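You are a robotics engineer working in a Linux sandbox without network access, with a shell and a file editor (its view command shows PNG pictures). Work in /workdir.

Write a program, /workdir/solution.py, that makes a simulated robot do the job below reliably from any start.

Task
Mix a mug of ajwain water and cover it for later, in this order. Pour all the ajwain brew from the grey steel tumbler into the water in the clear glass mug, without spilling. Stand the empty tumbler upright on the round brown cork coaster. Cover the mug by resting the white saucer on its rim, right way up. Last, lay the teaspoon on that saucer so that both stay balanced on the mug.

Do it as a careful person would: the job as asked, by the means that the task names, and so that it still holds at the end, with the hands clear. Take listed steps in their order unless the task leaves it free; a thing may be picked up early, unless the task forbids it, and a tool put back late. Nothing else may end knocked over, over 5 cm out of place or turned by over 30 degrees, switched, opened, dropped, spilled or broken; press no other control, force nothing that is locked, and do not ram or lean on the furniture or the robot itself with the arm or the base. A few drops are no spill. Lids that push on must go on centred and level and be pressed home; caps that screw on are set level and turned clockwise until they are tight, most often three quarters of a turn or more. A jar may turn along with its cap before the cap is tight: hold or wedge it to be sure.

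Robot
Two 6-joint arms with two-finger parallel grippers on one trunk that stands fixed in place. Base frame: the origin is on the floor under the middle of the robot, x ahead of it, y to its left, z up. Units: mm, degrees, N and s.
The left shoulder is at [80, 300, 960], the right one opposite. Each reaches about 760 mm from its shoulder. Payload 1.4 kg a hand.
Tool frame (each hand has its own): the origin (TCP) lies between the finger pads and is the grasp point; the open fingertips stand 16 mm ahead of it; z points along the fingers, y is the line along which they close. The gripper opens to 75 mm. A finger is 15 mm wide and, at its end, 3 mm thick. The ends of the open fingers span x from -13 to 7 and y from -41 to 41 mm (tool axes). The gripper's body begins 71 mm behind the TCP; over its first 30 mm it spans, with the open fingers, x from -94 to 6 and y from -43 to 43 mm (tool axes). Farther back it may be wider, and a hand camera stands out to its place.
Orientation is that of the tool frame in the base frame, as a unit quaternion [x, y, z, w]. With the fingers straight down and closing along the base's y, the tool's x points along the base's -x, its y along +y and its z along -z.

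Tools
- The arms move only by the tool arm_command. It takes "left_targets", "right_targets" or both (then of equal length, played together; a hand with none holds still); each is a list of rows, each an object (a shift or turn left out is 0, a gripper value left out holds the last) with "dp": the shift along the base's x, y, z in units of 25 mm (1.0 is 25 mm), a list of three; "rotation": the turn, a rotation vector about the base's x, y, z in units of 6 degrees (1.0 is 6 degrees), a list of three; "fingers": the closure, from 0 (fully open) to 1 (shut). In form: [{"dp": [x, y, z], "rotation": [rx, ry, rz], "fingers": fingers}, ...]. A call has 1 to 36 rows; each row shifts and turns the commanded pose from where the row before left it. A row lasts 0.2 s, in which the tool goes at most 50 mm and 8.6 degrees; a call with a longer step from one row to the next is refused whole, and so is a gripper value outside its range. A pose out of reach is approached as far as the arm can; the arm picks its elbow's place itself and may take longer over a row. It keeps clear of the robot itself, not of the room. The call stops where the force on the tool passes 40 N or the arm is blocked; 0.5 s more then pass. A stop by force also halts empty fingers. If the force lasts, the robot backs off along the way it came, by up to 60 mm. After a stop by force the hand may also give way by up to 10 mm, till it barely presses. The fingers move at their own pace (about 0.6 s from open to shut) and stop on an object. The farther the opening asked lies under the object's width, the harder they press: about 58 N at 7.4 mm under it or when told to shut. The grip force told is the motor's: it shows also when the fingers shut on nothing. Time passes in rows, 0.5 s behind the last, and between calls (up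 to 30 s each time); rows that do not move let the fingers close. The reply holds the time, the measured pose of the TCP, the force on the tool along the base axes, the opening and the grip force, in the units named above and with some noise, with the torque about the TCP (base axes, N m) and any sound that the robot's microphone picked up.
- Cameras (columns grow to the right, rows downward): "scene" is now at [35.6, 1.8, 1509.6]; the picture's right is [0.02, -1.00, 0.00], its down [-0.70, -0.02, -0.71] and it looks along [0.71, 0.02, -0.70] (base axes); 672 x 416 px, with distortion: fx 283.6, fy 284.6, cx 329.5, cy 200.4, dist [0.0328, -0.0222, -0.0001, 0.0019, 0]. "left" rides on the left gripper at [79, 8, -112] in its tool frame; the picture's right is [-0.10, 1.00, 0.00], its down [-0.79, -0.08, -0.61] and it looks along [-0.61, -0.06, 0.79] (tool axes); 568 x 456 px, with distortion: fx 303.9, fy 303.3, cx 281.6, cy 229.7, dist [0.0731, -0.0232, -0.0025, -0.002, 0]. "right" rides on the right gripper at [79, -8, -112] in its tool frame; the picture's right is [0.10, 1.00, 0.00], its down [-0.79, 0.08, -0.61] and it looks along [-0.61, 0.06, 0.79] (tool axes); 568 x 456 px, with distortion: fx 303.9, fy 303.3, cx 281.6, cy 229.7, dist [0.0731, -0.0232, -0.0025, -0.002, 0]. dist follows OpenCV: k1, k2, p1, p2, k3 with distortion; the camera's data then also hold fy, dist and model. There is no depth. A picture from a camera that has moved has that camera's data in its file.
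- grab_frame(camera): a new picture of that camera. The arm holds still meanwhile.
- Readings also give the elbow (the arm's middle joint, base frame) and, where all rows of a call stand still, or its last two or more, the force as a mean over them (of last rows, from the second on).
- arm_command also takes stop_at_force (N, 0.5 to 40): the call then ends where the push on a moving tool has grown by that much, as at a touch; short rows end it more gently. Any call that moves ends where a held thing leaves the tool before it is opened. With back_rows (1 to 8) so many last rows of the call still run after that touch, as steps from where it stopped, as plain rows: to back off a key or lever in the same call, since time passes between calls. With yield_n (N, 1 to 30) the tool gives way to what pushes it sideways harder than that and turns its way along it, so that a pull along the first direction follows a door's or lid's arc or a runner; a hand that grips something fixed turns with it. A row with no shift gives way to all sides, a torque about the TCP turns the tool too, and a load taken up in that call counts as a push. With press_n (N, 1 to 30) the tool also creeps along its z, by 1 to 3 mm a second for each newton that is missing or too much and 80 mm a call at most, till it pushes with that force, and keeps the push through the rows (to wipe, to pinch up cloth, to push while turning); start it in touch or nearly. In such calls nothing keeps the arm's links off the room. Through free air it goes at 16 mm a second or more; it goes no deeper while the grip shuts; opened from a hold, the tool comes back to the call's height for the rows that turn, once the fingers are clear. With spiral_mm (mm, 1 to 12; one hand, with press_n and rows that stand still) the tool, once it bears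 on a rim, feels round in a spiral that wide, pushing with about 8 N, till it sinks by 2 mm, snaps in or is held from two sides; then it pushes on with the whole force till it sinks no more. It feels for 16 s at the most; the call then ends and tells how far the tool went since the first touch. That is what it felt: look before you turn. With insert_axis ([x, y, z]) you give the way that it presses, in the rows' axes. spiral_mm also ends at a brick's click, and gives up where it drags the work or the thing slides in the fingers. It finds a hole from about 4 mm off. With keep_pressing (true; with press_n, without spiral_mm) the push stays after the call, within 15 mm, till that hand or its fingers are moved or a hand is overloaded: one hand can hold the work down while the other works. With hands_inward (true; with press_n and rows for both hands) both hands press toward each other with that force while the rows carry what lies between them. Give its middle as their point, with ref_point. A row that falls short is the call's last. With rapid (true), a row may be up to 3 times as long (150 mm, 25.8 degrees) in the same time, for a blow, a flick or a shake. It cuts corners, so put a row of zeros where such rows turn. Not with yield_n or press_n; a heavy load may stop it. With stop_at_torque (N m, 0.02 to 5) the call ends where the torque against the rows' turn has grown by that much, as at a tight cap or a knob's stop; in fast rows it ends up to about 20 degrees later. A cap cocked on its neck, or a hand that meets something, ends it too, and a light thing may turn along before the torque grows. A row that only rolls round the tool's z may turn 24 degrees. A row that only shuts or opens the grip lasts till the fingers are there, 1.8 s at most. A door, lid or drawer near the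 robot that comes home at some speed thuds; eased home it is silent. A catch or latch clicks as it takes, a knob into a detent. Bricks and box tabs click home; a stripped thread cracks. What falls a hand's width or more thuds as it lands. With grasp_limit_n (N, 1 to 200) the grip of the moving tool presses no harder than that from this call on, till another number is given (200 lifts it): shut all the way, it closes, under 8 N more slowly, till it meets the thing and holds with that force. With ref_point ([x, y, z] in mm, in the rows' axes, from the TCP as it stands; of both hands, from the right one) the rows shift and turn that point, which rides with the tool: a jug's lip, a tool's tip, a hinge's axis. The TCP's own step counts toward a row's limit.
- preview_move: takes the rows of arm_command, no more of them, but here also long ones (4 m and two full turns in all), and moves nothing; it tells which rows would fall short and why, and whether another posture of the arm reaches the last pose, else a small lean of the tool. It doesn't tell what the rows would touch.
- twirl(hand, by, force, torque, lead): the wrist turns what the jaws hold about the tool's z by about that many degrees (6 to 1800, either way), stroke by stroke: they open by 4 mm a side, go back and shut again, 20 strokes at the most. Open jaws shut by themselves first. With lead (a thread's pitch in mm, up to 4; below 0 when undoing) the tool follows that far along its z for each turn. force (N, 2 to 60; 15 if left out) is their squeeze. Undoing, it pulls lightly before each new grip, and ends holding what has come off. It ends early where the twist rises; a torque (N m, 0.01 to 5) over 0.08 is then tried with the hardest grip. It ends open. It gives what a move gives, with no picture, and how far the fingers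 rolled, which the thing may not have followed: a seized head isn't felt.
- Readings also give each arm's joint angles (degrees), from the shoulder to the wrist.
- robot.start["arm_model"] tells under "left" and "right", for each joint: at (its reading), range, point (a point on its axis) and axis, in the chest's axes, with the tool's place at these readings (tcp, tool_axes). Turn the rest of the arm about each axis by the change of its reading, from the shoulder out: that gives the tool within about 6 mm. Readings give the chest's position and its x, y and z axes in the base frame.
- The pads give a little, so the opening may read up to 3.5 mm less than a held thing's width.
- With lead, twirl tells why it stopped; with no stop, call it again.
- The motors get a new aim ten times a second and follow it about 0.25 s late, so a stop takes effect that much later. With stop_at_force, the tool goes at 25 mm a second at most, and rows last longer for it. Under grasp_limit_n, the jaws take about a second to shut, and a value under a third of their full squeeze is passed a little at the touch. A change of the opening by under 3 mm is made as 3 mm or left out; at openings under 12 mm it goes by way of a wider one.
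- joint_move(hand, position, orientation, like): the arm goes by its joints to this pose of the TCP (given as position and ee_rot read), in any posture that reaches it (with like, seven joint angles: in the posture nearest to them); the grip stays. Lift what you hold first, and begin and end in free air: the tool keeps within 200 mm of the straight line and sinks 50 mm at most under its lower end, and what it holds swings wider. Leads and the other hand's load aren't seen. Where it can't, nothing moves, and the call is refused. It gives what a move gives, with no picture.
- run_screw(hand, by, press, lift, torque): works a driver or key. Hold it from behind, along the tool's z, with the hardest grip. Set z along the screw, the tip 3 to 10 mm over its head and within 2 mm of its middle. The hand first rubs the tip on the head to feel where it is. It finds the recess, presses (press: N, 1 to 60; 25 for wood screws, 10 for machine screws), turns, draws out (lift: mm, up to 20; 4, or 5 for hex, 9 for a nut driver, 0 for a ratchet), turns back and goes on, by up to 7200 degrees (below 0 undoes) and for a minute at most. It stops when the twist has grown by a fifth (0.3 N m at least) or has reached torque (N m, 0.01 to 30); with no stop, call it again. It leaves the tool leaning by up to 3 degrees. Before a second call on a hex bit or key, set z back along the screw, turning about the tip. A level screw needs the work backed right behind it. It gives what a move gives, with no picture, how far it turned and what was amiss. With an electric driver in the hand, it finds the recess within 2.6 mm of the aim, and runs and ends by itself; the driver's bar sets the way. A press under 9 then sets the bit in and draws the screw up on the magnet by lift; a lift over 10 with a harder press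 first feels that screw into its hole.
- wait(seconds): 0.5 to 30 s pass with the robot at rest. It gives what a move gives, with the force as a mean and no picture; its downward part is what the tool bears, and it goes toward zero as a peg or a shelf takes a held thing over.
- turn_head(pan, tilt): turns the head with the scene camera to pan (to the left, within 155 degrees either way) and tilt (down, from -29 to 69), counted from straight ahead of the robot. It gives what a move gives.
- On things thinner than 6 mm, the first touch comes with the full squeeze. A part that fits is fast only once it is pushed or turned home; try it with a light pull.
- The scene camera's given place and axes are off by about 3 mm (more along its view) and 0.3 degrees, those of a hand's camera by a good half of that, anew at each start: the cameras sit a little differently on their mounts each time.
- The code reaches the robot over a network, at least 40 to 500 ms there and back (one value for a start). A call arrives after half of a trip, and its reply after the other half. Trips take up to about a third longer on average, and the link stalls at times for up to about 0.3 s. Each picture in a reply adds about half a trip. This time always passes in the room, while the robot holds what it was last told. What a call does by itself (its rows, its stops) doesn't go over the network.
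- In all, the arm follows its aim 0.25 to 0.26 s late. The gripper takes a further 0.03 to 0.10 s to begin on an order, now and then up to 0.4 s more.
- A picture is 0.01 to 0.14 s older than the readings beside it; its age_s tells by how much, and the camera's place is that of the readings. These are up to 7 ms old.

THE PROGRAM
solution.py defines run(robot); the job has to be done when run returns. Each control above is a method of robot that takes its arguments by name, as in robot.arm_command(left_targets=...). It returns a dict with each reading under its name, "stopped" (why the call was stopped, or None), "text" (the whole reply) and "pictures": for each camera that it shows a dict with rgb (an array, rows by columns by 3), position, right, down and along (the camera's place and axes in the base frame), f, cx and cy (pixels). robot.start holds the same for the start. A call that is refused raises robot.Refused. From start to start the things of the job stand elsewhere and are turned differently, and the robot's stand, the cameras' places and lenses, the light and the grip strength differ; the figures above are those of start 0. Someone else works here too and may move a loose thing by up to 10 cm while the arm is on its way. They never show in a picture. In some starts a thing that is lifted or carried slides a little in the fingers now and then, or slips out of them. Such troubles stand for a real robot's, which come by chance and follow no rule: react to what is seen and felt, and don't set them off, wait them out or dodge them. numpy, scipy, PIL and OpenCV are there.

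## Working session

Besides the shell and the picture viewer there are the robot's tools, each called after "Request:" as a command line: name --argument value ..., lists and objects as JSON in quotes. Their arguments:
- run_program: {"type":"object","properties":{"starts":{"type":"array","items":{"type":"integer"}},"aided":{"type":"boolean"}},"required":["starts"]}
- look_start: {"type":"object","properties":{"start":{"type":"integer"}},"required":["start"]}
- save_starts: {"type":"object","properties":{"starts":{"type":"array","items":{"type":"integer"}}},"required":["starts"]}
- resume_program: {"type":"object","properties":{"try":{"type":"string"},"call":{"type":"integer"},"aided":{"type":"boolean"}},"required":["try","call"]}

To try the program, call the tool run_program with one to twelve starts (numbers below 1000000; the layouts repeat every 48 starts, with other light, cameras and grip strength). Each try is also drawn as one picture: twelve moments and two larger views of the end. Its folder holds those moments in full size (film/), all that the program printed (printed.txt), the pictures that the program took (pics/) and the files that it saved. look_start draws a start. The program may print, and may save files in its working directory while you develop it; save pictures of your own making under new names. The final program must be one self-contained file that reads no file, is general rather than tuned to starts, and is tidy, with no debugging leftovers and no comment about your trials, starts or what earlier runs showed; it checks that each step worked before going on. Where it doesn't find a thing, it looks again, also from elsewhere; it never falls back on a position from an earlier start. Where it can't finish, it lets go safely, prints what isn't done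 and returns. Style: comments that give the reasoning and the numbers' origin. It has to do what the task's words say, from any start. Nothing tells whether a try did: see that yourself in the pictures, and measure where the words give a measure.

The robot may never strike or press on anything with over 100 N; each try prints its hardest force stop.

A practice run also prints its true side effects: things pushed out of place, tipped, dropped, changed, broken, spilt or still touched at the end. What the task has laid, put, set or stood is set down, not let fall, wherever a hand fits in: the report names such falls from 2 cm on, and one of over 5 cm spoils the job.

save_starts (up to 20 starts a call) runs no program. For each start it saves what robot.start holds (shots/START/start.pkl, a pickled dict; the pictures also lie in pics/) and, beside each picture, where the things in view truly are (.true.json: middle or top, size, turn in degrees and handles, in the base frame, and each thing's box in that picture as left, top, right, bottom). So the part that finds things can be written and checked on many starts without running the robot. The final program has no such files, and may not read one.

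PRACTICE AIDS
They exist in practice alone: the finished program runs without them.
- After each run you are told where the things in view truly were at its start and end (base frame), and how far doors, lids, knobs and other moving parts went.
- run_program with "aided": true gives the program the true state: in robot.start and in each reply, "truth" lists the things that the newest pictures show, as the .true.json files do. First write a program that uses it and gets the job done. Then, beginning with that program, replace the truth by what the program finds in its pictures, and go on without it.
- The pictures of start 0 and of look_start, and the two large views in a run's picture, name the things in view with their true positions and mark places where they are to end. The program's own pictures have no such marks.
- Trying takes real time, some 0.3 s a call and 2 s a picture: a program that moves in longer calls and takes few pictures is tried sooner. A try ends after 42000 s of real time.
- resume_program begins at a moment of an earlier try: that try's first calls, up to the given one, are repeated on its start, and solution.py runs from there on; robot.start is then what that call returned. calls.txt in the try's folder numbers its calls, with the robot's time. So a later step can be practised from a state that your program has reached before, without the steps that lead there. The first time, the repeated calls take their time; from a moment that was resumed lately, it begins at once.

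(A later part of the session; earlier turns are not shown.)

Request:
run_program --starts '[287,295,313,314,315,316,317,318,319,320,321,322]'

```text
start 287: the program ran to its end; ended at 405 s after 166 calls; force stops 0; side effects: none; picture: runs/052_start287/film.png
truly, at the start (base frame, mm): steel tumbler middle [453.0, 62.0, 957.0], turned 3.0 degrees; glass mug middle [681.0, -19.0, 955.0], turned 163.0 degrees; coaster middle [677.0, 246.0, 913.0], turned -163.0 degrees; saucer middle [668.0, -257.0, 920.0], turned -85.0 degrees; rim of the glass mug top [695.0, -23.0, 1000.0], turned -29.0 degrees; teaspoon middle [415.0, -160.0, 918.0], turned 78.0 degrees; kitchen scale tare button middle [628.0, 409.0, 929.0], slid to -0.0 (shut 0.0, open 2.0)
truly, at the end (base frame, mm): steel tumbler middle [677.0, 249.0, 963.0], turned 6.0 degrees; glass mug middle [681.0, -19.0, 955.0], turned 163.0 degrees; coaster middle [677.0, 246.0, 913.0], turned -163.0 degrees; saucer middle [695.0, -22.0, 1008.0], turned -66.0 degrees; rim of the glass mug top [695.0, -23.0, 1000.0], turned -29.0 degrees; teaspoon middle [677.0, -31.0, 1020.0], turned 23.0 degrees; kitchen scale tare button middle [628.0, 409.0, 929.0], slid to -0.0 (shut 0.0, open 2.0)
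truly, parts that move: kitchen scale tare button slides from 0 (shut) to 2 (open) mm: -0 at the start, -0 to -0 on the way, -0 at the end; grinder dial turns from 0 (shut) to 144 (open) degrees: 0 at the start, 0 to 0 on the way, 0 at the end; kettle switch turns from 0 (shut) to 14 (open) degrees: 0 at the start, 0 to 0 on the way, 0 at the end; kettle lid turns from 0 (shut) to 82 (open) degrees: -0 at the start, -0 to -0 on the way, -0 at the end; top drawer slides from 0 (shut) to 475 (open) mm: 0 at the start, 0 to 0 on the way, 0 at the end; left counter cupboard door turns from 0 (shut) to 108 (open) degrees: 0 at the start, 0 to 0 on the way, 0 at the end; narrow unit drawer slides from 0 (shut) to 475 (open) mm: 0 at the start, 0 to 0 on the way, 0 at the end; right counter cupboard door turns from 0 (shut) to 108 (open) degrees: 0 at the start, 0 to 0 on the way, 0 at the end
Done.

start 295: the program ran to its end; ended at 317 s after 137 calls; force stops 0; side effects: none; picture: runs/052_start295/film.png
truly, at the start (base frame, mm): steel tumbler middle [486.0, -29.0, 957.0], turned -5.0 degrees; glass mug middle [669.0, -124.0, 955.0], turned 155.0 degrees; coaster middle [670.0, 22.0, 913.0], turned 107.0 degrees; saucer middle [702.0, -365.0, 920.0], turned 71.0 degrees; rim of the glass mug top [683.0, -130.0, 1000.0], turned -37.0 degrees; teaspoon middle [506.0, -356.0, 918.0], turned 46.0 degrees; kitchen scale tare button middle [628.0, 309.0, 929.0], slid to -0.0 (shut 0.0, open 2.0); top drawer middle [572.0, 490.0, 779.0], slid to 0.0 (shut 0.0, open 475.0); kitchen scale middle [710.0, 370.0, 919.0], turned -86.0 degrees
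truly, at the end (base frame, mm): steel tumbler middle [673.0, 22.0, 963.0], turned -18.0 degrees; glass mug middle [669.0, -124.0, 955.0], turned 155.0 degrees; coaster middle [670.0, 22.0, 913.0], turned 107.0 degrees; saucer middle [681.0, -130.0, 1008.0], turned 71.0 degrees; rim of the glass mug top [683.0, -130.0, 1000.0], turned -37.0 degrees; teaspoon middle [677.0, -132.0, 1022.0], turned 15.0 degrees; top drawer middle [572.0, 490.0, 779.0], slid to 0.0 (shut 0.0, open 475.0)
truly, parts that move: kitchen scale tare button slides from 0 (shut) to 2 (open) mm: -0 at the start, -0 to -0 on the way, -0 at the end; top drawer slides from 0 (shut) to 475 (open) mm: 0 at the start, 0 to 0 on the way, 0 at the end; grinder dial turns from 0 (shut) to 144 (open) degrees: 0 at the start, 0 to 0 on the way, 0 at the end; kettle switch turns from 0 (shut) to 14 (open) degrees: 0 at the start, 0 to 0 on the way, 0 at the end; kettle lid turns from 0 (shut) to 82 (open) degrees: -0 at the start, -0 to -0 on the way, -0 at the end; right counter cupboard door turns from 0 (shut) to 108 (open) degrees: 0 at the start, 0 to 0 on the way, 0 at the end
Done.

start 313: the program ran to its end; ended at 442 s after 160 calls; force stops 0; side effects: none; picture: runs/052_start313/film.png
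truly, at the start (base frame, mm): steel tumbler middle [463.0, -36.0, 957.0], turned -70.0 degrees; glass mug middle [544.0, -175.0, 955.0], turned -77.0 degrees; coaster middle [812.0, -112.0, 913.0], turned 7.0 degrees; saucer middle [719.0, -361.0, 920.0], turned 50.0 degrees; rim of the glass mug top [541.0, -160.0, 1000.0], turned 91.0 degrees; teaspoon middle [419.0, -203.0, 918.0], turned 92.0 degrees; top drawer middle [622.0, 440.0, 779.0], slid to 0.0 (shut 0.0, open 475.0); kitchen scale tare button middle [678.0, 259.0, 929.0], slid to -0.0 (shut 0.0, open 2.0); right counter cupboard door middle [424.0, -459.0, 511.0], turned to 0.0 degrees (shut 0.0, open 108.0); second drawer middle [622.0, 440.0, 635.0], slid to 0.0 (shut 0.0, open 475.0)
truly, at the end (base frame, mm): steel tumbler middle [806.0, -113.0, 963.0], turned -50.0 degrees; glass mug middle [544.0, -175.0, 955.0], turned -77.0 degrees; coaster middle [813.0, -112.0, 913.0], turned 6.0 degrees; saucer middle [540.0, -160.0, 1008.0], turned 61.0 degrees; rim of the glass mug top [541.0, -160.0, 1000.0], turned 91.0 degrees; teaspoon middle [535.0, -162.0, 1022.0], turned 16.0 degrees
truly, parts that move: top drawer slides from 0 (shut) to 475 (open) mm: 0 at the start, 0 to 0 on the way, 0 at the end; kitchen scale tare button slides from 0 (shut) to 2 (open) mm: -0 at the start, -0 to -0 on the way, -0 at the end; right counter cupboard door turns from 0 (shut) to 108 (open) degrees: 0 at the start, 0 to 0 on the way, 0 at the end; second drawer slides from 0 (shut) to 475 (open) mm: 0 at the start, 0 to 0 on the way, 0 at the end; grinder dial turns from 0 (shut) to 144 (open) degrees: 0 at the start, 0 to 0 on the way, 0 at the end; kettle switch turns from 0 (shut) to 14 (open) degrees: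 0 at the start, 0 to 0 on the way, 0 at the end; kettle lid turns from 0 (shut) to 82 (open) degrees: -0 at the start, -0 to -0 on the way, -0 at the end; left counter cupboard door turns from 0 (shut) to 108 (open) degrees: 0 at the start, 0 to 0 on the way, 0 at the end
Done.

start 314: the program ran to its end; ended at 341 s after 143 calls; force stops 0; side effects: none; picture: runs/052_start314/film.png
truly, at the start (base frame, mm): steel tumbler middle [458.0, 112.0, 957.0], turned 142.0 degrees; glass mug middle [624.0, -18.0, 955.0], turned -165.0 degrees; coaster middle [674.0, 171.0, 913.0], turned 143.0 degrees; saucer middle [626.0, -257.0, 920.0], turned -99.0 degrees; rim of the glass mug top [638.0, -14.0, 1000.0], turned 3.0 degrees; teaspoon middle [400.0, -116.0, 918.0], turned 102.0 degrees; kitchen scale tare button middle [628.0, 409.0, 929.0], slid to -0.0 (shut 0.0, open 2.0)
truly, at the end (base frame, mm): steel tumbler middle [675.0, 172.0, 963.0], turned 155.0 degrees; glass mug middle [624.0, -18.0, 955.0], turned -165.0 degrees; coaster middle [674.0, 171.0, 913.0], turned 143.0 degrees; saucer middle [639.0, -15.0, 1008.0], turned -81.0 degrees; rim of the glass mug top [638.0, -14.0, 1000.0], turned 3.0 degrees; teaspoon middle [637.0, -11.0, 1023.0], turned 152.0 degrees; kitchen scale tare button middle [628.0, 409.0, 929.0], slid to -0.0 (shut 0.0, open 2.0)
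truly, parts that move: kitchen scale tare button slides from 0 (shut) to 2 (open) mm: -0 at the start, -0 to -0 on the way, -0 at the end; grinder dial turns from 0 (shut) to 144 (open) degrees: 0 at the start, 0 to 0 on the way, 0 at the end; kettle switch turns from 0 (shut) to 14 (open) degrees: 0 at the start, 0 to 0 on the way, 0 at the end; kettle lid turns from 0 (shut) to 82 (open) degrees: -0 at the start, -0 to -0 on the way, -0 at the end; left counter cupboard door turns from 0 (shut) to 108 (open) degrees: 0 at the start, 0 to 0 on the way, 0 at the end; narrow unit drawer slides from 0 (shut) to 475 (open) mm: 0 at the start, 0 to 0 on the way, 0 at the end; top drawer slides from 0 (shut) to 475 (open) mm: 0 at the start, 0 to 0 on the way, 0 at the end
Done.

start 315: the program ran to its end; ended at 339 s after 137 calls; force stops 0; side effects: none; picture: runs/052_start315/film.png
truly, at the start (base frame, mm): steel tumbler middle [520.0, 136.0, 957.0], turned -3.0 degrees; glass mug middle [588.0, -24.0, 955.0], turned 159.0 degrees; coaster middle [658.0, 184.0, 913.0], turned -36.0 degrees; saucer middle [620.0, -297.0, 920.0], turned 29.0 degrees; rim of the glass mug top [602.0, -29.0, 1000.0], turned -33.0 degrees; teaspoon middle [438.0, -67.0, 918.0], turned 47.0 degrees; kitchen scale tare button middle [628.0, 409.0, 929.0], slid to -0.0 (shut 0.0, open 2.0); top drawer middle [572.0, 590.0, 779.0], slid to 0.0 (shut 0.0, open 475.0); kitchen scale middle [710.0, 470.0, 919.0], turned -86.0 degrees
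truly, at the end (base frame, mm): steel tumbler middle [658.0, 184.0, 963.0], turned 5.0 degrees; glass mug middle [588.0, -24.0, 955.0], turned 158.0 degrees; coaster middle [658.0, 184.0, 913.0], turned -36.0 degrees; saucer middle [602.0, -30.0, 1008.0], turned 56.0 degrees; rim of the glass mug top [602.0, -29.0, 1000.0], turned -34.0 degrees; teaspoon middle [587.0, -38.0, 1021.0], turned 26.0 degrees; kitchen scale tare button middle [628.0, 409.0, 929.0], slid to -0.0 (shut 0.0, open 2.0)
truly, parts that move: kitchen scale tare button slides from 0 (shut) to 2 (open) mm: -0 at the start, -0 to -0 on the way, -0 at the end; top drawer slides from 0 (shut) to 475 (open) mm: 0 at the start, 0 to 0 on the way, 0 at the end; grinder dial turns from 0 (shut) to 144 (open) degrees: 0 at the start, 0 to 0 on the way, 0 at the end; kettle switch turns from 0 (shut) to 14 (open) degrees: 0 at the start, 0 to 0 on the way, 0 at the end; kettle lid turns from 0 (shut) to 82 (open) degrees: -0 at the start, -0 to -0 on the way, -0 at the end; narrow unit drawer slides from 0 (shut) to 475 (open) mm: 0 at the start, 0 to 0 on the way, 0 at the end; left counter cupboard door turns from 0 (shut) to 108 (open) degrees: 0 at the start, 0 to 0 on the way, 0 at the end
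Done.

start 316: the program ran to its end; ended at 419 s after 172 calls; force stops 0; side effects: none; picture: runs/052_start316/film.png
truly, at the start (base frame, mm): steel tumbler middle [491.0, 282.0, 957.0], turned 1.0 degrees; glass mug middle [608.0, -33.0, 955.0], turned -29.0 degrees; coaster middle [745.0, 208.0, 913.0], turned -162.0 degrees; saucer middle [521.0, -232.0, 920.0], turned -114.0 degrees; rim of the glass mug top [595.0, -26.0, 1000.0], turned 139.0 degrees; teaspoon middle [492.0, 20.0, 918.0], turned -109.0 degrees; right counter cupboard door middle [424.0, -259.0, 511.0], turned to 0.0 degrees (shut 0.0, open 108.0); kitchen scale tare button middle [678.0, 459.0, 929.0], slid to -0.0 (shut 0.0, open 2.0); left counter cupboard door middle [424.0, 139.0, 511.0], turned to 0.0 degrees (shut 0.0, open 108.0)
truly, at the end (base frame, mm): steel tumbler middle [748.0, 208.0, 963.0], turned -1.0 degrees; glass mug middle [608.0, -34.0, 955.0], turned -29.0 degrees; coaster middle [745.0, 208.0, 913.0], turned -163.0 degrees; saucer middle [595.0, -27.0, 1008.0], turned -96.0 degrees; rim of the glass mug top [595.0, -26.0, 1000.0], turned 139.0 degrees; teaspoon middle [601.0, -24.0, 1022.0], turned -153.0 degrees
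truly, parts that move: right counter cupboard door turns from 0 (shut) to 108 (open) degrees: 0 at the start, 0 to 0 on the way, 0 at the end; kitchen scale tare button slides from 0 (shut) to 2 (open) mm: -0 at the start, -0 to -0 on the way, -0 at the end; left counter cupboard door turns from 0 (shut) to 108 (open) degrees: 0 at the start, 0 to 0 on the way, 0 at the end; grinder dial turns from 0 (shut) to 144 (open) degrees: 0 at the start, 0 to 0 on the way, 0 at the end; kettle switch turns from 0 (shut) to 14 (open) degrees: 0 at the start, 0 to 0 on the way, 0 at the end; kettle lid turns from 0 (shut) to 82 (open) degrees: -0 at the start, -0 to -0 on the way, -0 at the end; top drawer slides from 0 (shut) to 475 (open) mm: 0 at the start, 0 to 0 on the way, 0 at the end; second drawer slides from 0 (shut) to 475 (open) mm: 0 at the start, 0 to 0 on the way, 0 at the end
Done.

start 317: the program ran to its end; ended at 353 s after 154 calls; force stops 0; side effects: spilled 17 ml or g; something was spilt; picture: runs/052_start317/film.png
truly, at the start (base frame, mm): steel tumbler middle [459.0, 232.0, 957.0], turned -39.0 degrees; glass mug middle [531.0, -87.0, 955.0], turned -106.0 degrees; coaster middle [650.0, 59.0, 913.0], turned -169.0 degrees; saucer middle [613.0, -296.0, 920.0], turned 64.0 degrees; rim of the glass mug top [535.0, -73.0, 1000.0], turned 62.0 degrees; teaspoon middle [372.0, -217.0, 918.0], turned -100.0 degrees; kitchen scale tare button middle [628.0, 409.0, 929.0], slid to -0.0 (shut 0.0, open 2.0)
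truly, at the end (base frame, mm): steel tumbler middle [651.0, 58.0, 963.0], turned -45.0 degrees; glass mug middle [531.0, -87.0, 955.0], turned -106.0 degrees; coaster middle [650.0, 59.0, 913.0], turned -169.0 degrees; saucer middle [534.0, -73.0, 1008.0], turned 83.0 degrees; rim of the glass mug top [535.0, -73.0, 1000.0], turned 62.0 degrees; teaspoon middle [537.0, -70.0, 1022.0], turned -157.0 degrees; kitchen scale tare button middle [628.0, 409.0, 929.0], slid to -0.0 (shut 0.0, open 2.0)
truly, parts that move: kitchen scale tare button slides from 0 (shut) to 2 (open) mm: -0 at the start, -0 to -0 on the way, -0 at the end; grinder dial turns from 0 (shut) to 144 (open) degrees: 0 at the start, 0 to 0 on the way, 0 at the end; kettle switch turns from 0 (shut) to 14 (open) degrees: 0 at the start, 0 to 0 on the way, 0 at the end; kettle lid turns from 0 (shut) to 82 (open) degrees: -0 at the start, -0 to -0 on the way, -0 at the end; top drawer slides from 0 (shut) to 475 (open) mm: 0 at the start, 0 to 0 on the way, 0 at the end; second drawer slides from 0 (shut) to 475 (open) mm: 0 at the start, 0 to 0 on the way, 0 at the end; narrow unit drawer slides from 0 (shut) to 475 (open) mm: 0 at the start, 0 to 0 on the way, 0 at the end; right counter cupboard door turns from 0 (shut) to 108 (open) degrees: 0 at the start, 0 to 0 on the way, 0 at the end
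Done.

start 318: the program ran to its end; ended at 601 s after 208 calls; force stops 0; side effects: none; picture: runs/052_start318/film.png
truly, at the start (base frame, mm): steel tumbler middle [463.0, 68.0, 957.0], turned -178.0 degrees; glass mug middle [632.0, 90.0, 955.0], turned 54.0 degrees; coaster middle [761.0, 57.0, 913.0], turned -86.0 degrees; saucer middle [650.0, -198.0, 920.0], turned 116.0 degrees; rim of the glass mug top [623.0, 78.0, 1000.0], turned -138.0 degrees; teaspoon middle [438.0, -63.0, 918.0], turned -125.0 degrees; kitchen scale tare button middle [628.0, 459.0, 929.0], slid to -0.0 (shut 0.0, open 2.0)
truly, at the end (base frame, mm): steel tumbler middle [752.0, 66.0, 963.0], turned -130.0 degrees; glass mug middle [631.0, 91.0, 955.0], turned 55.0 degrees; coaster middle [761.0, 57.0, 913.0], turned -87.0 degrees; saucer middle [621.0, 78.0, 1008.0], turned 145.0 degrees; rim of the glass mug top [622.0, 79.0, 1000.0], turned -137.0 degrees; teaspoon middle [622.0, 85.0, 1022.0], turned -146.0 degrees; kitchen scale tare button middle [628.0, 459.0, 929.0], slid to -0.0 (shut 0.0, open 2.0)
truly, parts that move: kitchen scale tare button slides from 0 (shut) to 2 (open) mm: -0 at the start, -0 to -0 on the way, -0 at the end; top drawer slides from 0 (shut) to 475 (open) mm: 0 at the start, 0 to 0 on the way, 0 at the end; grinder dial turns from 0 (shut) to 144 (open) degrees: 0 at the start, 0 to 0 on the way, 0 at the end; kettle switch turns from 0 (shut) to 14 (open) degrees: 0 at the start, 0 to 0 on the way, 0 at the end; kettle lid turns from 0 (shut) to 82 (open) degrees: -0 at the start, -0 to -0 on the way, -0 at the end; narrow unit drawer slides from 0 (shut) to 475 (open) mm: 0 at the start, 0 to 0 on the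 way, 0 at the end; left counter cupboard door turns from 0 (shut) to 108 (open) degrees: 0 at the start, 0 to 0 on the way, 0 at the end
Trouble: the saucer slipped out of the fingers.
Done.

start 319: the program ran to its end; ended at 413 s after 167 calls; force stops 0; side effects: none; picture: runs/052_start319/film.png
truly, at the start (base frame, mm): steel tumbler middle [492.0, 38.0, 957.0], turned -43.0 degrees; glass mug middle [681.0, -162.0, 955.0], turned 11.0 degrees; coaster middle [690.0, 132.0, 913.0], turned -161.0 degrees; saucer middle [505.0, -378.0, 920.0], turned 70.0 degrees; rim of the glass mug top [666.0, -165.0, 1000.0], turned 179.0 degrees; teaspoon middle [373.0, -126.0, 918.0], turned -93.0 degrees; kitchen scale tare button middle [628.0, 309.0, 929.0], slid to -0.0 (shut 0.0, open 2.0); top drawer middle [572.0, 490.0, 779.0], slid to 0.0 (shut 0.0, open 475.0); kitchen scale middle [710.0, 370.0, 919.0], turned -86.0 degrees
truly, at the end (base frame, mm): steel tumbler middle [691.0, 134.0, 963.0], turned 45.0 degrees; glass mug middle [681.0, -162.0, 955.0], turned 11.0 degrees; coaster middle [690.0, 132.0, 913.0], turned -161.0 degrees; saucer middle [665.0, -165.0, 1008.0], turned 91.0 degrees; rim of the glass mug top [666.0, -165.0, 1000.0], turned 179.0 degrees; teaspoon middle [672.0, -164.0, 1022.0], turned -168.0 degrees; top drawer middle [572.0, 490.0, 779.0], slid to 0.0 (shut 0.0, open 475.0)
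truly, parts that move: kitchen scale tare button slides from 0 (shut) to 2 (open) mm: -0 at the start, -0 to -0 on the way, -0 at the end; top drawer slides from 0 (shut) to 475 (open) mm: 0 at the start, 0 to 0 on the way, 0 at the end; grinder dial turns from 0 (shut) to 144 (open) degrees: 0 at the start, 0 to 0 on the way, 0 at the end; kettle switch turns from 0 (shut) to 14 (open) degrees: 0 at the start, 0 to 0 on the way, 0 at the end; kettle lid turns from 0 (shut) to 82 (open) degrees: -0 at the start, -0 to -0 on the way, -0 at the end; timer dial turns from 0 (shut) to 355 (open) degrees: 0 at the start, 0 to 0 on the way, 0 at the end; second drawer slides from 0 (shut) to 475 (open) mm: 0 at the start, 0 to 0 on the way, 0 at the end; right counter cupboard door turns from 0 (shut) to 108 (open) degrees: 0 at the start, 0 to 0 on the way, 0 at the end
Done.

start 320: the program ran to its end; ended at 390 s after 175 calls; force stops 0; side effects: none; picture: runs/052_start320/film.png
truly, at the start (base frame, mm): steel tumbler middle [464.0, 48.0, 957.0], turned -141.0 degrees; glass mug middle [667.0, -35.0, 955.0], turned -115.0 degrees; coaster middle [708.0, 126.0, 913.0], turned -146.0 degrees; saucer middle [685.0, -287.0, 920.0], turned -159.0 degrees; rim of the glass mug top [673.0, -21.0, 1000.0], turned 53.0 degrees; teaspoon middle [482.0, -216.0, 918.0], turned 108.0 degrees; right counter cupboard door middle [424.0, -309.0, 511.0], turned to 0.0 degrees (shut 0.0, open 108.0); top drawer middle [622.0, 590.0, 779.0], slid to 0.0 (shut 0.0, open 475.0); left counter cupboard door middle [424.0, 89.0, 511.0], turned to 0.0 degrees (shut 0.0, open 108.0)
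truly, at the end (base frame, mm): steel tumbler middle [706.0, 128.0, 963.0], turned -126.0 degrees; glass mug middle [667.0, -34.0, 955.0], turned -116.0 degrees; coaster middle [708.0, 126.0, 913.0], turned -146.0 degrees; saucer middle [673.0, -21.0, 1008.0], turned -137.0 degrees; rim of the glass mug top [673.0, -21.0, 1000.0], turned 52.0 degrees; teaspoon middle [673.0, -20.0, 1022.0], turned -158.0 degrees
truly, parts that move: right counter cupboard door turns from 0 (shut) to 108 (open) degrees: 0 at the start, 0 to 0 on the way, 0 at the end; top drawer slides from 0 (shut) to 475 (open) mm: 0 at the start, 0 to 0 on the way, 0 at the end; left counter cupboard door turns from 0 (shut) to 108 (open) degrees: 0 at the start, 0 to 0 on the way, 0 at the end; grinder dial turns from 0 (shut) to 144 (open) degrees: 0 at the start, 0 to 0 on the way, 0 at the end; kettle switch turns from 0 (shut) to 14 (open) degrees: 0 at the start, 0 to 0 on the way, 0 at the end; kettle lid turns from 0 (shut) to 82 (open) degrees: -0 at the start, -0 to -0 on the way, -0 at the end; kitchen scale tare button slides from 0 (shut) to 2 (open) mm: -0 at the start, -0 to -0 on the way, -0 at the end; second drawer slides from 0 (shut) to 475 (open) mm: 0 at the start, 0 to 0 on the way, 0 at the end
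Done.

start 321: the program ran to its end; ended at 421 s after 190 calls; force stops 0; side effects: none; picture: runs/052_start321/film.png
truly, at the start (base frame, mm): steel tumbler middle [484.0, 166.0, 957.0], turned -107.0 degrees; glass mug middle [698.0, 40.0, 955.0], turned -153.0 degrees; coaster middle [651.0, 245.0, 913.0], turned -115.0 degrees; saucer middle [642.0, -231.0, 920.0], turned -161.0 degrees; rim of the glass mug top [711.0, 47.0, 1000.0], turned 15.0 degrees; teaspoon middle [447.0, -145.0, 918.0], turned 84.0 degrees; narrow unit drawer middle [574.0, -610.0, 781.0], slid to 0.0 (shut 0.0, open 475.0)
truly, at the end (base frame, mm): steel tumbler middle [655.0, 247.0, 963.0], turned -91.0 degrees; glass mug middle [698.0, 40.0, 955.0], turned -153.0 degrees; coaster middle [651.0, 245.0, 913.0], turned -115.0 degrees; saucer middle [712.0, 49.0, 1008.0], turned -146.0 degrees; rim of the glass mug top [711.0, 47.0, 1000.0], turned 15.0 degrees; teaspoon middle [706.0, 50.0, 1023.0], turned 158.0 degrees; kitchen scale tare button middle [628.0, 509.0, 929.0], slid to -0.0 (shut 0.0, open 2.0)
truly, parts that move: narrow unit drawer slides from 0 (shut) to 475 (open) mm: 0 at the start, 0 to 0 on the way, 0 at the end; kitchen scale tare button slides from 0 (shut) to 2 (open) mm: -0 at the start, -0 to -0 on the way, -0 at the end; grinder dial turns from 0 (shut) to 144 (open) degrees: 0 at the start, 0 to 0 on the way, 0 at the end; kettle switch turns from 0 (shut) to 14 (open) degrees: 0 at the start, 0 to 0 on the way, 0 at the end; kettle lid turns from 0 (shut) to 82 (open) degrees: -0 at the start, -0 to -0 on the way, -0 at the end; induction plate heat dial turns from 210 (shut) to 0 (open) degrees: 210 at the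 start, 210 to 210 on the way, 210 at the end; right counter cupboard door turns from 0 (shut) to 108 (open) degrees: 0 at the start, 0 to 0 on the way, 0 at the end; top drawer slides from 0 (shut) to 475 (open) mm: 0 at the start, 0 to 0 on the way, 0 at the end
Done.

start 322: the program ran to its end; ended at 488 s after 192 calls; force stops 0; side effects: none; picture: runs/052_start322/film.png
truly, at the start (base frame, mm): steel tumbler middle [532.0, 161.0, 957.0], turned -94.0 degrees; glass mug middle [569.0, 43.0, 955.0], turned 114.0 degrees; coaster middle [788.0, 44.0, 913.0], turned 61.0 degrees; saucer middle [642.0, -187.0, 920.0], turned -113.0 degrees; rim of the glass mug top [575.0, 29.0, 1000.0], turned -78.0 degrees; teaspoon middle [426.0, -178.0, 918.0], turned 107.0 degrees; right counter cupboard door middle [424.0, -259.0, 511.0], turned to 0.0 degrees (shut 0.0, open 108.0); kitchen scale tare button middle [678.0, 459.0, 929.0], slid to -0.0 (shut 0.0, open 2.0); left counter cupboard door middle [424.0, 139.0, 511.0], turned to 0.0 degrees (shut 0.0, open 108.0)
truly, at the end (base frame, mm): steel tumbler middle [788.0, 41.0, 963.0], turned -96.0 degrees; glass mug middle [570.0, 42.0, 955.0], turned 113.0 degrees; coaster middle [788.0, 44.0, 913.0], turned 61.0 degrees; saucer middle [574.0, 28.0, 1008.0], turned -113.0 degrees; rim of the glass mug top [575.0, 29.0, 1000.0], turned -79.0 degrees; teaspoon middle [561.0, 17.0, 1021.0], turned 29.0 degrees
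truly, parts that move: right counter cupboard door turns from 0 (shut) to 108 (open) degrees: 0 at the start, 0 to 0 on the way, 0 at the end; kitchen scale tare button slides from 0 (shut) to 2 (open) mm: -0 at the start, -0 to -0 on the way, -0 at the end; left counter cupboard door turns from 0 (shut) to 108 (open) degrees: 0 at the start, 0 to 0 on the way, 0 at the end; grinder dial turns from 0 (shut) to 144 (open) degrees: 0 at the start, 0 to 0 on the way, 0 at the end; kettle switch turns from 0 (shut) to 14 (open) degrees: 0 at the start, 0 to 0 on the way, 0 at the end; kettle lid turns from 0 (shut) to 82 (open) degrees: -0 at the start, -0 to -0 on the way, -0 at the end; top drawer slides from 0 (shut) to 475 (open) mm: 0 at the start, 0 to 0 on the way, 0 at the end; narrow unit drawer slides from 0 (shut) to 475 (open) mm: 0 at the start, 0 to 0 on the way, 0 at the end
Trouble: the teaspoon slipped out of the fingers.
Done.
```

```bash
cd /workdir; grep -v "sau+ coa+ tum+" runs/052_start317/dev.txt | sed -n 8,60p | cut -c1-170; cat runs/052_start317/printed.txt | head
```

```text
     #18 right coa+ mug-
     #20 right tum+
     #22 right sau+ coa+
     #24 right coa+ mug-
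     #25 scene coa+ tum+ mug+ tea+
fetch tumbler 8.574655096136933 8.165540332199885 False
PICK tumbler left 0
     #33 left  coa+ tum+ mug+
     #35 scene sau+ coa+ mug+ tea+  find-tum?
     #36 left  coa+ tum+ mug+
  92 #39 line    l err [-0.3  0.4 -2.3  0.1  0.3 -0.2] w 75.0 | est [459.  230.8 956.6] 0 | 
  95 #41 settle  l err [-0.3  0.5 -0.2 -0.2 -0.1  0.2] w 75.0 | est [459.  230.8 956.6] 0 | 
  96 #42 jaws0   l  w 62.1 | est [459.  230.8 956.6] 0 | 
  97 #43 jaws75  l  w 75.0 | est [459.  230.8 956.6] 0 | 
 102 #47 settle  l err [-0.2 -0.9  0.6  0.  -0.1 -0.1] w 75.0 | est [459.  230.8 956.6] 0 | 
 103 #48 jaws0   l  w 69.8 | est [459.  230.8 956.6] 0 | 
 106 #49 line    l err [ 0.2 -0.   1.1 -0.  -0.3  0. ] w 69.8 | est [461.3 229.5 987.5] 0 | 
     #50 grip  tum w69.8 [ 1.  0. -3.  0. -1.  0.] d10 h32 p29 lean 1
fetch tumbler 10.080132962925635 0 False
     #52 grip  tum w71.1 [-0.  0.  0. -0.  0. -0.] d10 h32 p29 lean 0
     #53 scene sau+ coa+ mug+ tea+
     #54 left  sau- tum- mug+0.68
 118 #55 line    l err [-0.3 -1.  -0.3 -0.2  0.2 -0.2] w 71.1 | est [359.8 -68.3 994.1] 0 | 
water -0.00 -0.08
     #58 left  tum- mug+
     #59 grip  tum w71.1 [ 1. -0. -1. -0. -2. -0.] d10 h33 p31 lean 43
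     #61 grip  tum w71.1 [ 0. -0.  0. -0. -0. -0.] d10 h33 p31 lean 59
     #63 grip  tum w71.0 [ 0.  0.  0. -0. -0. -0.] d9 h34 p31 lean 83
     #65 grip  tum w71.0 [-0.  0.  0. -0.  0. -0.] d9 h34 p31 lean 106
     #71 grip  tum w71.0 [ 0. -0.  0. -0. -0. -0.] d9 h34 p31 lean 0
water -0.01 -0.18
fetch tumbler 0.6895990701730383 0 False
     #74 grip  tum w71.0 [-0. -0.  0. -0.  0.  0.] d9 h34 p31 lean 0
     #75 scene sau+ mug+0.70 tea+  find-coa?
     #76 left  coa- find-coa? tum-
     #79 right coa+ tum+0.72 mug+
 218 #82 line    l err [-0.1 -1.4 -2.8 -0.1  0.3 -0.1] w 71.0 | est [601.6  76.9 987.5] 0 | 
SET tumbler [651.7  57.9 915.9] lean 0 pitch 25
 221 #83 line    l err [-0.2 -0.4  2.4  0.3 -0.1 -0.1] w 71.0 | est [651.4  57.6 980.5] 1 | 
 221 #83 settle  l err [-0.2 -0.4  2.4  0.3 -0.1 -0.1] w 71.0 | est [651.4  57.6 980.5] 1 | 
 231 #89 jaws75  l  w 75.0 | est [658.7  55.7 962.4] 0 | 
 233 #90 line    l err [ -1.1   0.3 -10.3   0.5   1.2  -0.2] w 75.0 | est [658.7  55.7 962.4] 0 | 
 236 #91 line    l err [-0.1  0.9 -1.6  0.2  0.   0.1] w 75.0 | est [658.7  55.7 962.4] 0 | 
fetch saucer 2.6693893956143393 0.4876779634051701 False
PICK saucer right 0
     #98 scene coa+ tum+ mug+0.67 tea+  find-sau?
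     #99 right sau+ mug+
     #103 right sau+
 267 #104 line    r err [-0.5  0.8 -2.  -0.1  0.4  0. ] w 21.8 | est [ 617.  -299.4  920. ] 0 | 
 268 #105 settle  r err [ 1.2 -0.8 -0.6 -0.  -0.3 -0.1] w 21.8 | est [ 617.  -299.4  920. ] 0 | 
 270 #106 jaws0   r  w 1.5 | est [ 617.  -299.4  920. ] 0 | 
 272 #107 line    r err [-1.   0.7 -4.5  0.3  0.8 -0.1] w 1.5 | est [ 619.1 -299.6  949.4] 1 | 
     #108 grip  sau w1.5 [0. 1. 1. 6. 1. 1.]  lean 6
Done.
```

View /workdir/runs/052_start317/film.png

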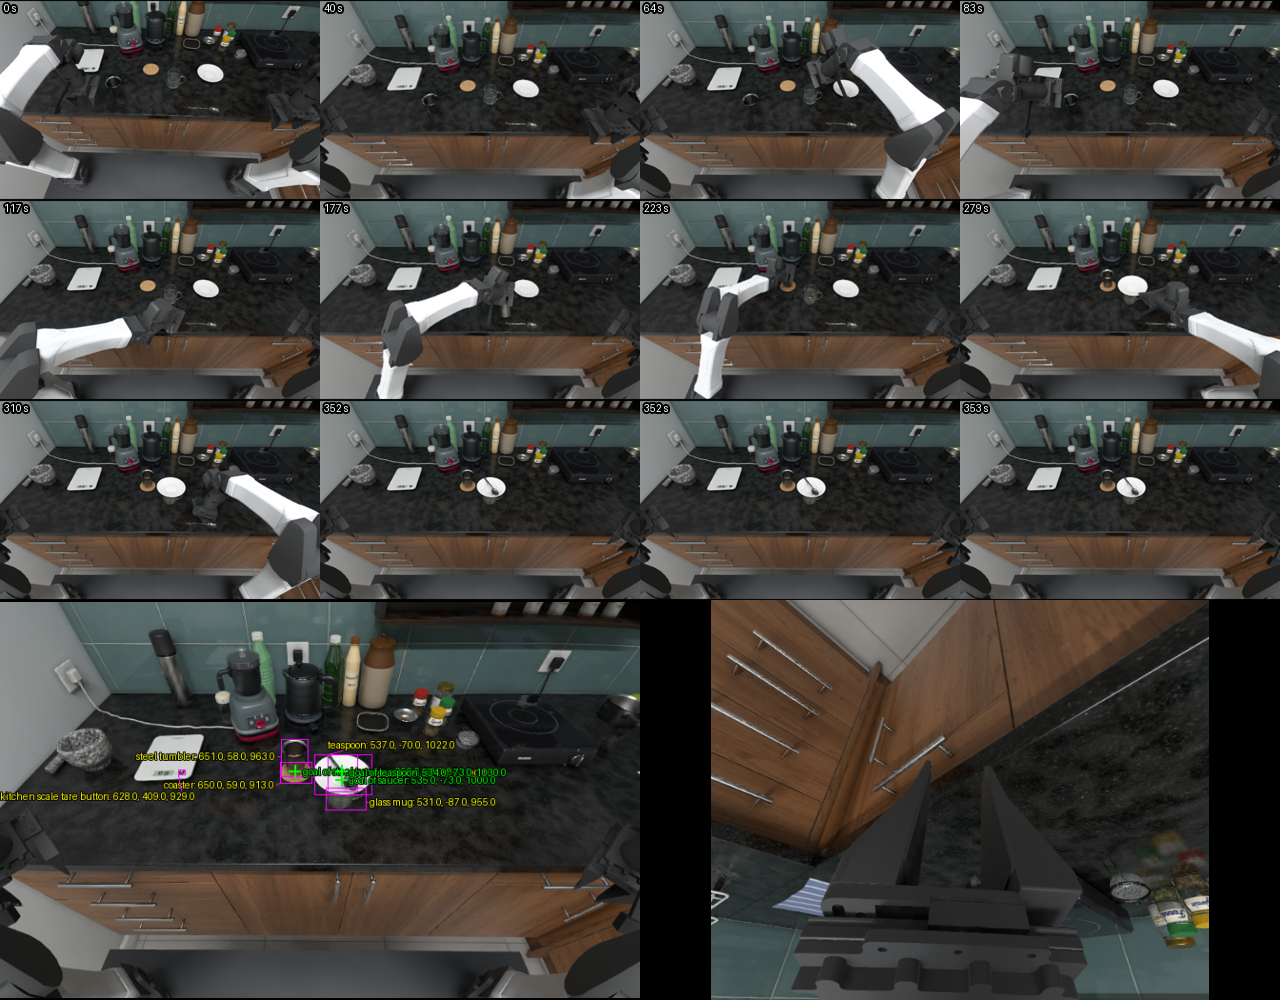

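```bash
cd /workdir; cat runs/052_start317/dev.txt | cut -c1-220 | head -120
```

```text
     #5 scene  find-sau!  find-coa!  find-tum!  find-mug!  find-tea!
CALIBRATE left
     #8 left  sau+
     #10 left  sau+ coa+ mug+0.65
     #12 left  sau+ coa+ mug+0.73
     #14 left  coa+ tum+ mug+0.73
     #16 scene sau+ coa+ tum+ mug+ tea+
CALIBRATE right
     #18 right coa+ mug-
     #20 right tum+
     #22 right sau+ coa+
     #24 right coa+ mug-
     #25 scene coa+ tum+ mug+ tea+
     #27 scene sau+ coa+ tum+ mug+ tea+
     #29 scene sau+ coa+ tum+ mug+ tea+
fetch tumbler 8.574655096136933 8.165540332199885 False
PICK tumbler left 0
     #32 scene sau+ coa+ tum+ mug+ tea+
     #33 left  coa+ tum+ mug+
     #35 scene sau+ coa+ mug+ tea+  find-tum?
     #36 left  coa+ tum+ mug+
  92 #39 line    l err [-0.3  0.4 -2.3  0.1  0.3 -0.2] w 75.0 | est [459.  230.8 956.6] 0 | 
  95 #41 settle  l err [-0.3  0.5 -0.2 -0.2 -0.1  0.2] w 75.0 | est [459.  230.8 956.6] 0 | 
  96 #42 jaws0   l  w 62.1 | est [459.  230.8 956.6] 0 | 
  97 #43 jaws75  l  w 75.0 | est [459.  230.8 956.6] 0 | 
 102 #47 settle  l err [-0.2 -0.9  0.6  0.  -0.1 -0.1] w 75.0 | est [459.  230.8 956.6] 0 | 
 103 #48 jaws0   l  w 69.8 | est [459.  230.8 956.6] 0 | 
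 106 #49 line    l err [ 0.2 -0.   1.1 -0.  -0.3  0. ] w 69.8 | est [461.3 229.5 987.5] 0 | 
     #50 grip  tum w69.8 [ 1.  0. -3.  0. -1.  0.] d10 h32 p29 lean 1
fetch tumbler 10.080132962925635 0 False
     #52 grip  tum w71.1 [-0.  0.  0. -0.  0. -0.] d10 h32 p29 lean 0
     #53 scene sau+ coa+ mug+ tea+
     #54 left  sau- tum- mug+0.68
 118 #55 line    l err [-0.3 -1.  -0.3 -0.2  0.2 -0.2] w 71.1 | est [359.8 -68.3 994.1] 0 | 
water -0.00 -0.08
     #58 left  tum- mug+
     #59 grip  tum w71.1 [ 1. -0. -1. -0. -2. -0.] d10 h33 p31 lean 43
     #61 grip  tum w71.1 [ 0. -0.  0. -0. -0. -0.] d10 h33 p31 lean 59
     #63 grip  tum w71.0 [ 0.  0.  0. -0. -0. -0.] d9 h34 p31 lean 83
     #65 grip  tum w71.0 [-0.  0.  0. -0.  0. -0.] d9 h34 p31 lean 106
     #71 grip  tum w71.0 [ 0. -0.  0. -0. -0. -0.] d9 h34 p31 lean 0
water -0.01 -0.18
fetch tumbler 0.6895990701730383 0 False
     #74 grip  tum w71.0 [-0. -0.  0. -0.  0.  0.] d9 h34 p31 lean 0
     #75 scene sau+ mug+0.70 tea+  find-coa?
     #76 left  coa- find-coa? tum-
     #79 right coa+ tum+0.72 mug+
 218 #82 line    l err [-0.1 -1.4 -2.8 -0.1  0.3 -0.1] w 71.0 | est [601.6  76.9 987.5] 0 | 
SET tumbler [651.7  57.9 915.9] lean 0 pitch 25
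 221 #83 line    l err [-0.2 -0.4  2.4  0.3 -0.1 -0.1] w 71.0 | est [651.4  57.6 980.5] 1 | 
 221 #83 settle  l err [-0.2 -0.4  2.4  0.3 -0.1 -0.1] w 71.0 | est [651.4  57.6 980.5] 1 | 
 231 #89 jaws75  l  w 75.0 | est [658.7  55.7 962.4] 0 | 
 233 #90 line    l err [ -1.1   0.3 -10.3   0.5   1.2  -0.2] w 75.0 | est [658.7  55.7 962.4] 0 | 
 236 #91 line    l err [-0.1  0.9 -1.6  0.2  0.   0.1] w 75.0 | est [658.7  55.7 962.4] 0 | 
     #94 scene sau+ coa+ tum+ mug+0.68 tea+
     #95 scene sau+ coa+ tum+ mug+0.70 tea+
fetch saucer 2.6693893956143393 0.4876779634051701 False
PICK saucer right 0
     #98 scene coa+ tum+ mug+0.67 tea+  find-sau?
     #99 right sau+ mug+
     #102 scene sau+ coa+ tum+ mug+0.70 tea+
     #103 right sau+
 267 #104 line    r err [-0.5  0.8 -2.  -0.1  0.4  0. ] w 21.8 | est [ 617.  -299.4  920. ] 0 | 
 268 #105 settle  r err [ 1.2 -0.8 -0.6 -0.  -0.3 -0.1] w 21.8 | est [ 617.  -299.4  920. ] 0 | 
 270 #106 jaws0   r  w 1.5 | est [ 617.  -299.4  920. ] 0 | 
 272 #107 line    r err [-1.   0.7 -4.5  0.3  0.8 -0.1] w 1.5 | est [ 619.1 -299.6  949.4] 1 | 
     #108 grip  sau w1.5 [0. 1. 1. 6. 1. 1.]  lean 6
fetch saucer 1.1016494691659617 0 False
     #110 grip  sau w1.5 [-0.  0. -1.  0. -0.  0.]  lean 1
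     #111 scene sau+ coa+ tum+ mug+
     #112 right sau+ mug+ d[-0.   1.6  0.8  6.6  1.1  0.9]
 280 #113 line    r err [-0.3 -0.8 -3.  -0.2  0.4 -0.1] w 1.5 | est [ 529.2  -80.6 1030.6] 0 | 
SET saucer [538.5 -75.4 999.1] lean 0 pitch 21
 282 #114 line    r err [-1.1 -0.2 -6.1 -0.5  0.8 -0.1] w 1.5 | est [ 535.2  -76.4 1019. ] 1 | 
 282 #114 settle  r err [-1.1 -0.2 -6.1 -0.5  0.8 -0.1] w 1.5 | est [ 535.2  -76.4 1019. ] 1 | 
 288 #118 jaws22  r  w 22.5 | est [ 538.8  -75.1 1009.1] 0 | 
 291 #119 line    r err [ 0.9 -1.  -1.2  0.3  0.1 -0.3] w 22.5 | est [ 538.8  -75.1 1009.1] 0 | 
     #121 scene sau+ coa+ tum+ mug+ tea+
     #122 scene sau+ coa+ tum+ mug+ tea+
fetch teaspoon 8.848816721040986 6.757296068777077 False
PICK teaspoon right 16
     #125 scene sau+ coa+ tum+ mug+  find-tea?
     #126 right sau+ coa+ tea+
     #128 scene sau+ coa+ tum+ mug+  find-tea?
     #129 right mug+ tea+
 316 #131 line    r err [ 0.7 -1.5 -1.3  0.  -0.4  0. ] w 30.4 | est [ 375.6 -219.   917. ] 0 yaw -98 | 
 318 #132 settle  r err [-0.5  0.1 -1.   0.  -0.1  0.3] w 30.4 | est [ 375.6 -219.   917. ] 0 yaw -98 | 
 319 #133 line    r err [-0.4  0.2  1.5  0.   0.   0.1] w 30.4 | est [ 375.6 -219.   917. ] 0 yaw -98 | 
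 321 #134 jaws0   r  w 5.5 | est [ 375.6 -219.   917. ] 0 yaw -98 | 
 323 #135 line    r err [-0.6  0.2 -0.7 -0.   0.  -0. ] w 5.5 | est [ 376.9 -218.4  944.8] 0 yaw -98 | 
fetch teaspoon 6.812101937114307 0 False
     #139 scene sau+ coa+ tum+ mug+
     #140 right sau+
 333 #141 line    r err [-1.2 -1.  -3.7 -0.2  0.4 -0.1] w 5.5 | est [ 524.5  -81.5 1044.6] 4 yaw -155 | 
SET teaspoon [ 539.7  -73.8 1019.3] lean 4 pitch 46
 335 #142 line    r err [ 0.9  0.8  1.2  0.1 -0.3 -0. ] w 5.5 | est [ 538.   -74.2 1042.7] 6 yaw -155 | 
 335 #142 settle  r err [ 0.9  0.8  1.2  0.1 -0.3 -0. ] w 5.5 | est [ 538.   -74.2 1042.7] 6 yaw -155 | 
 341 #146 jaws30  r  w 29.5 | est [ 541.3  -72.5 1016.3] 0 yaw -155 | 
 344 #147 line    r err [ 0.1 -1.  -3.7  0.  -0.  -0. ] w 29.5 | est [ 541.3  -72.5 1016.3] 0 yaw -155 | 
     #149 scene sau+ coa+ tum+ mug+
dark 0.273
     #151 scene sau+ coa+ tum+ mug+
     #152 scene sau+ coa+ tum+ mug+
     #153 scene sau+ coa+ tum+ mug+
dark 0.271
Done.
```

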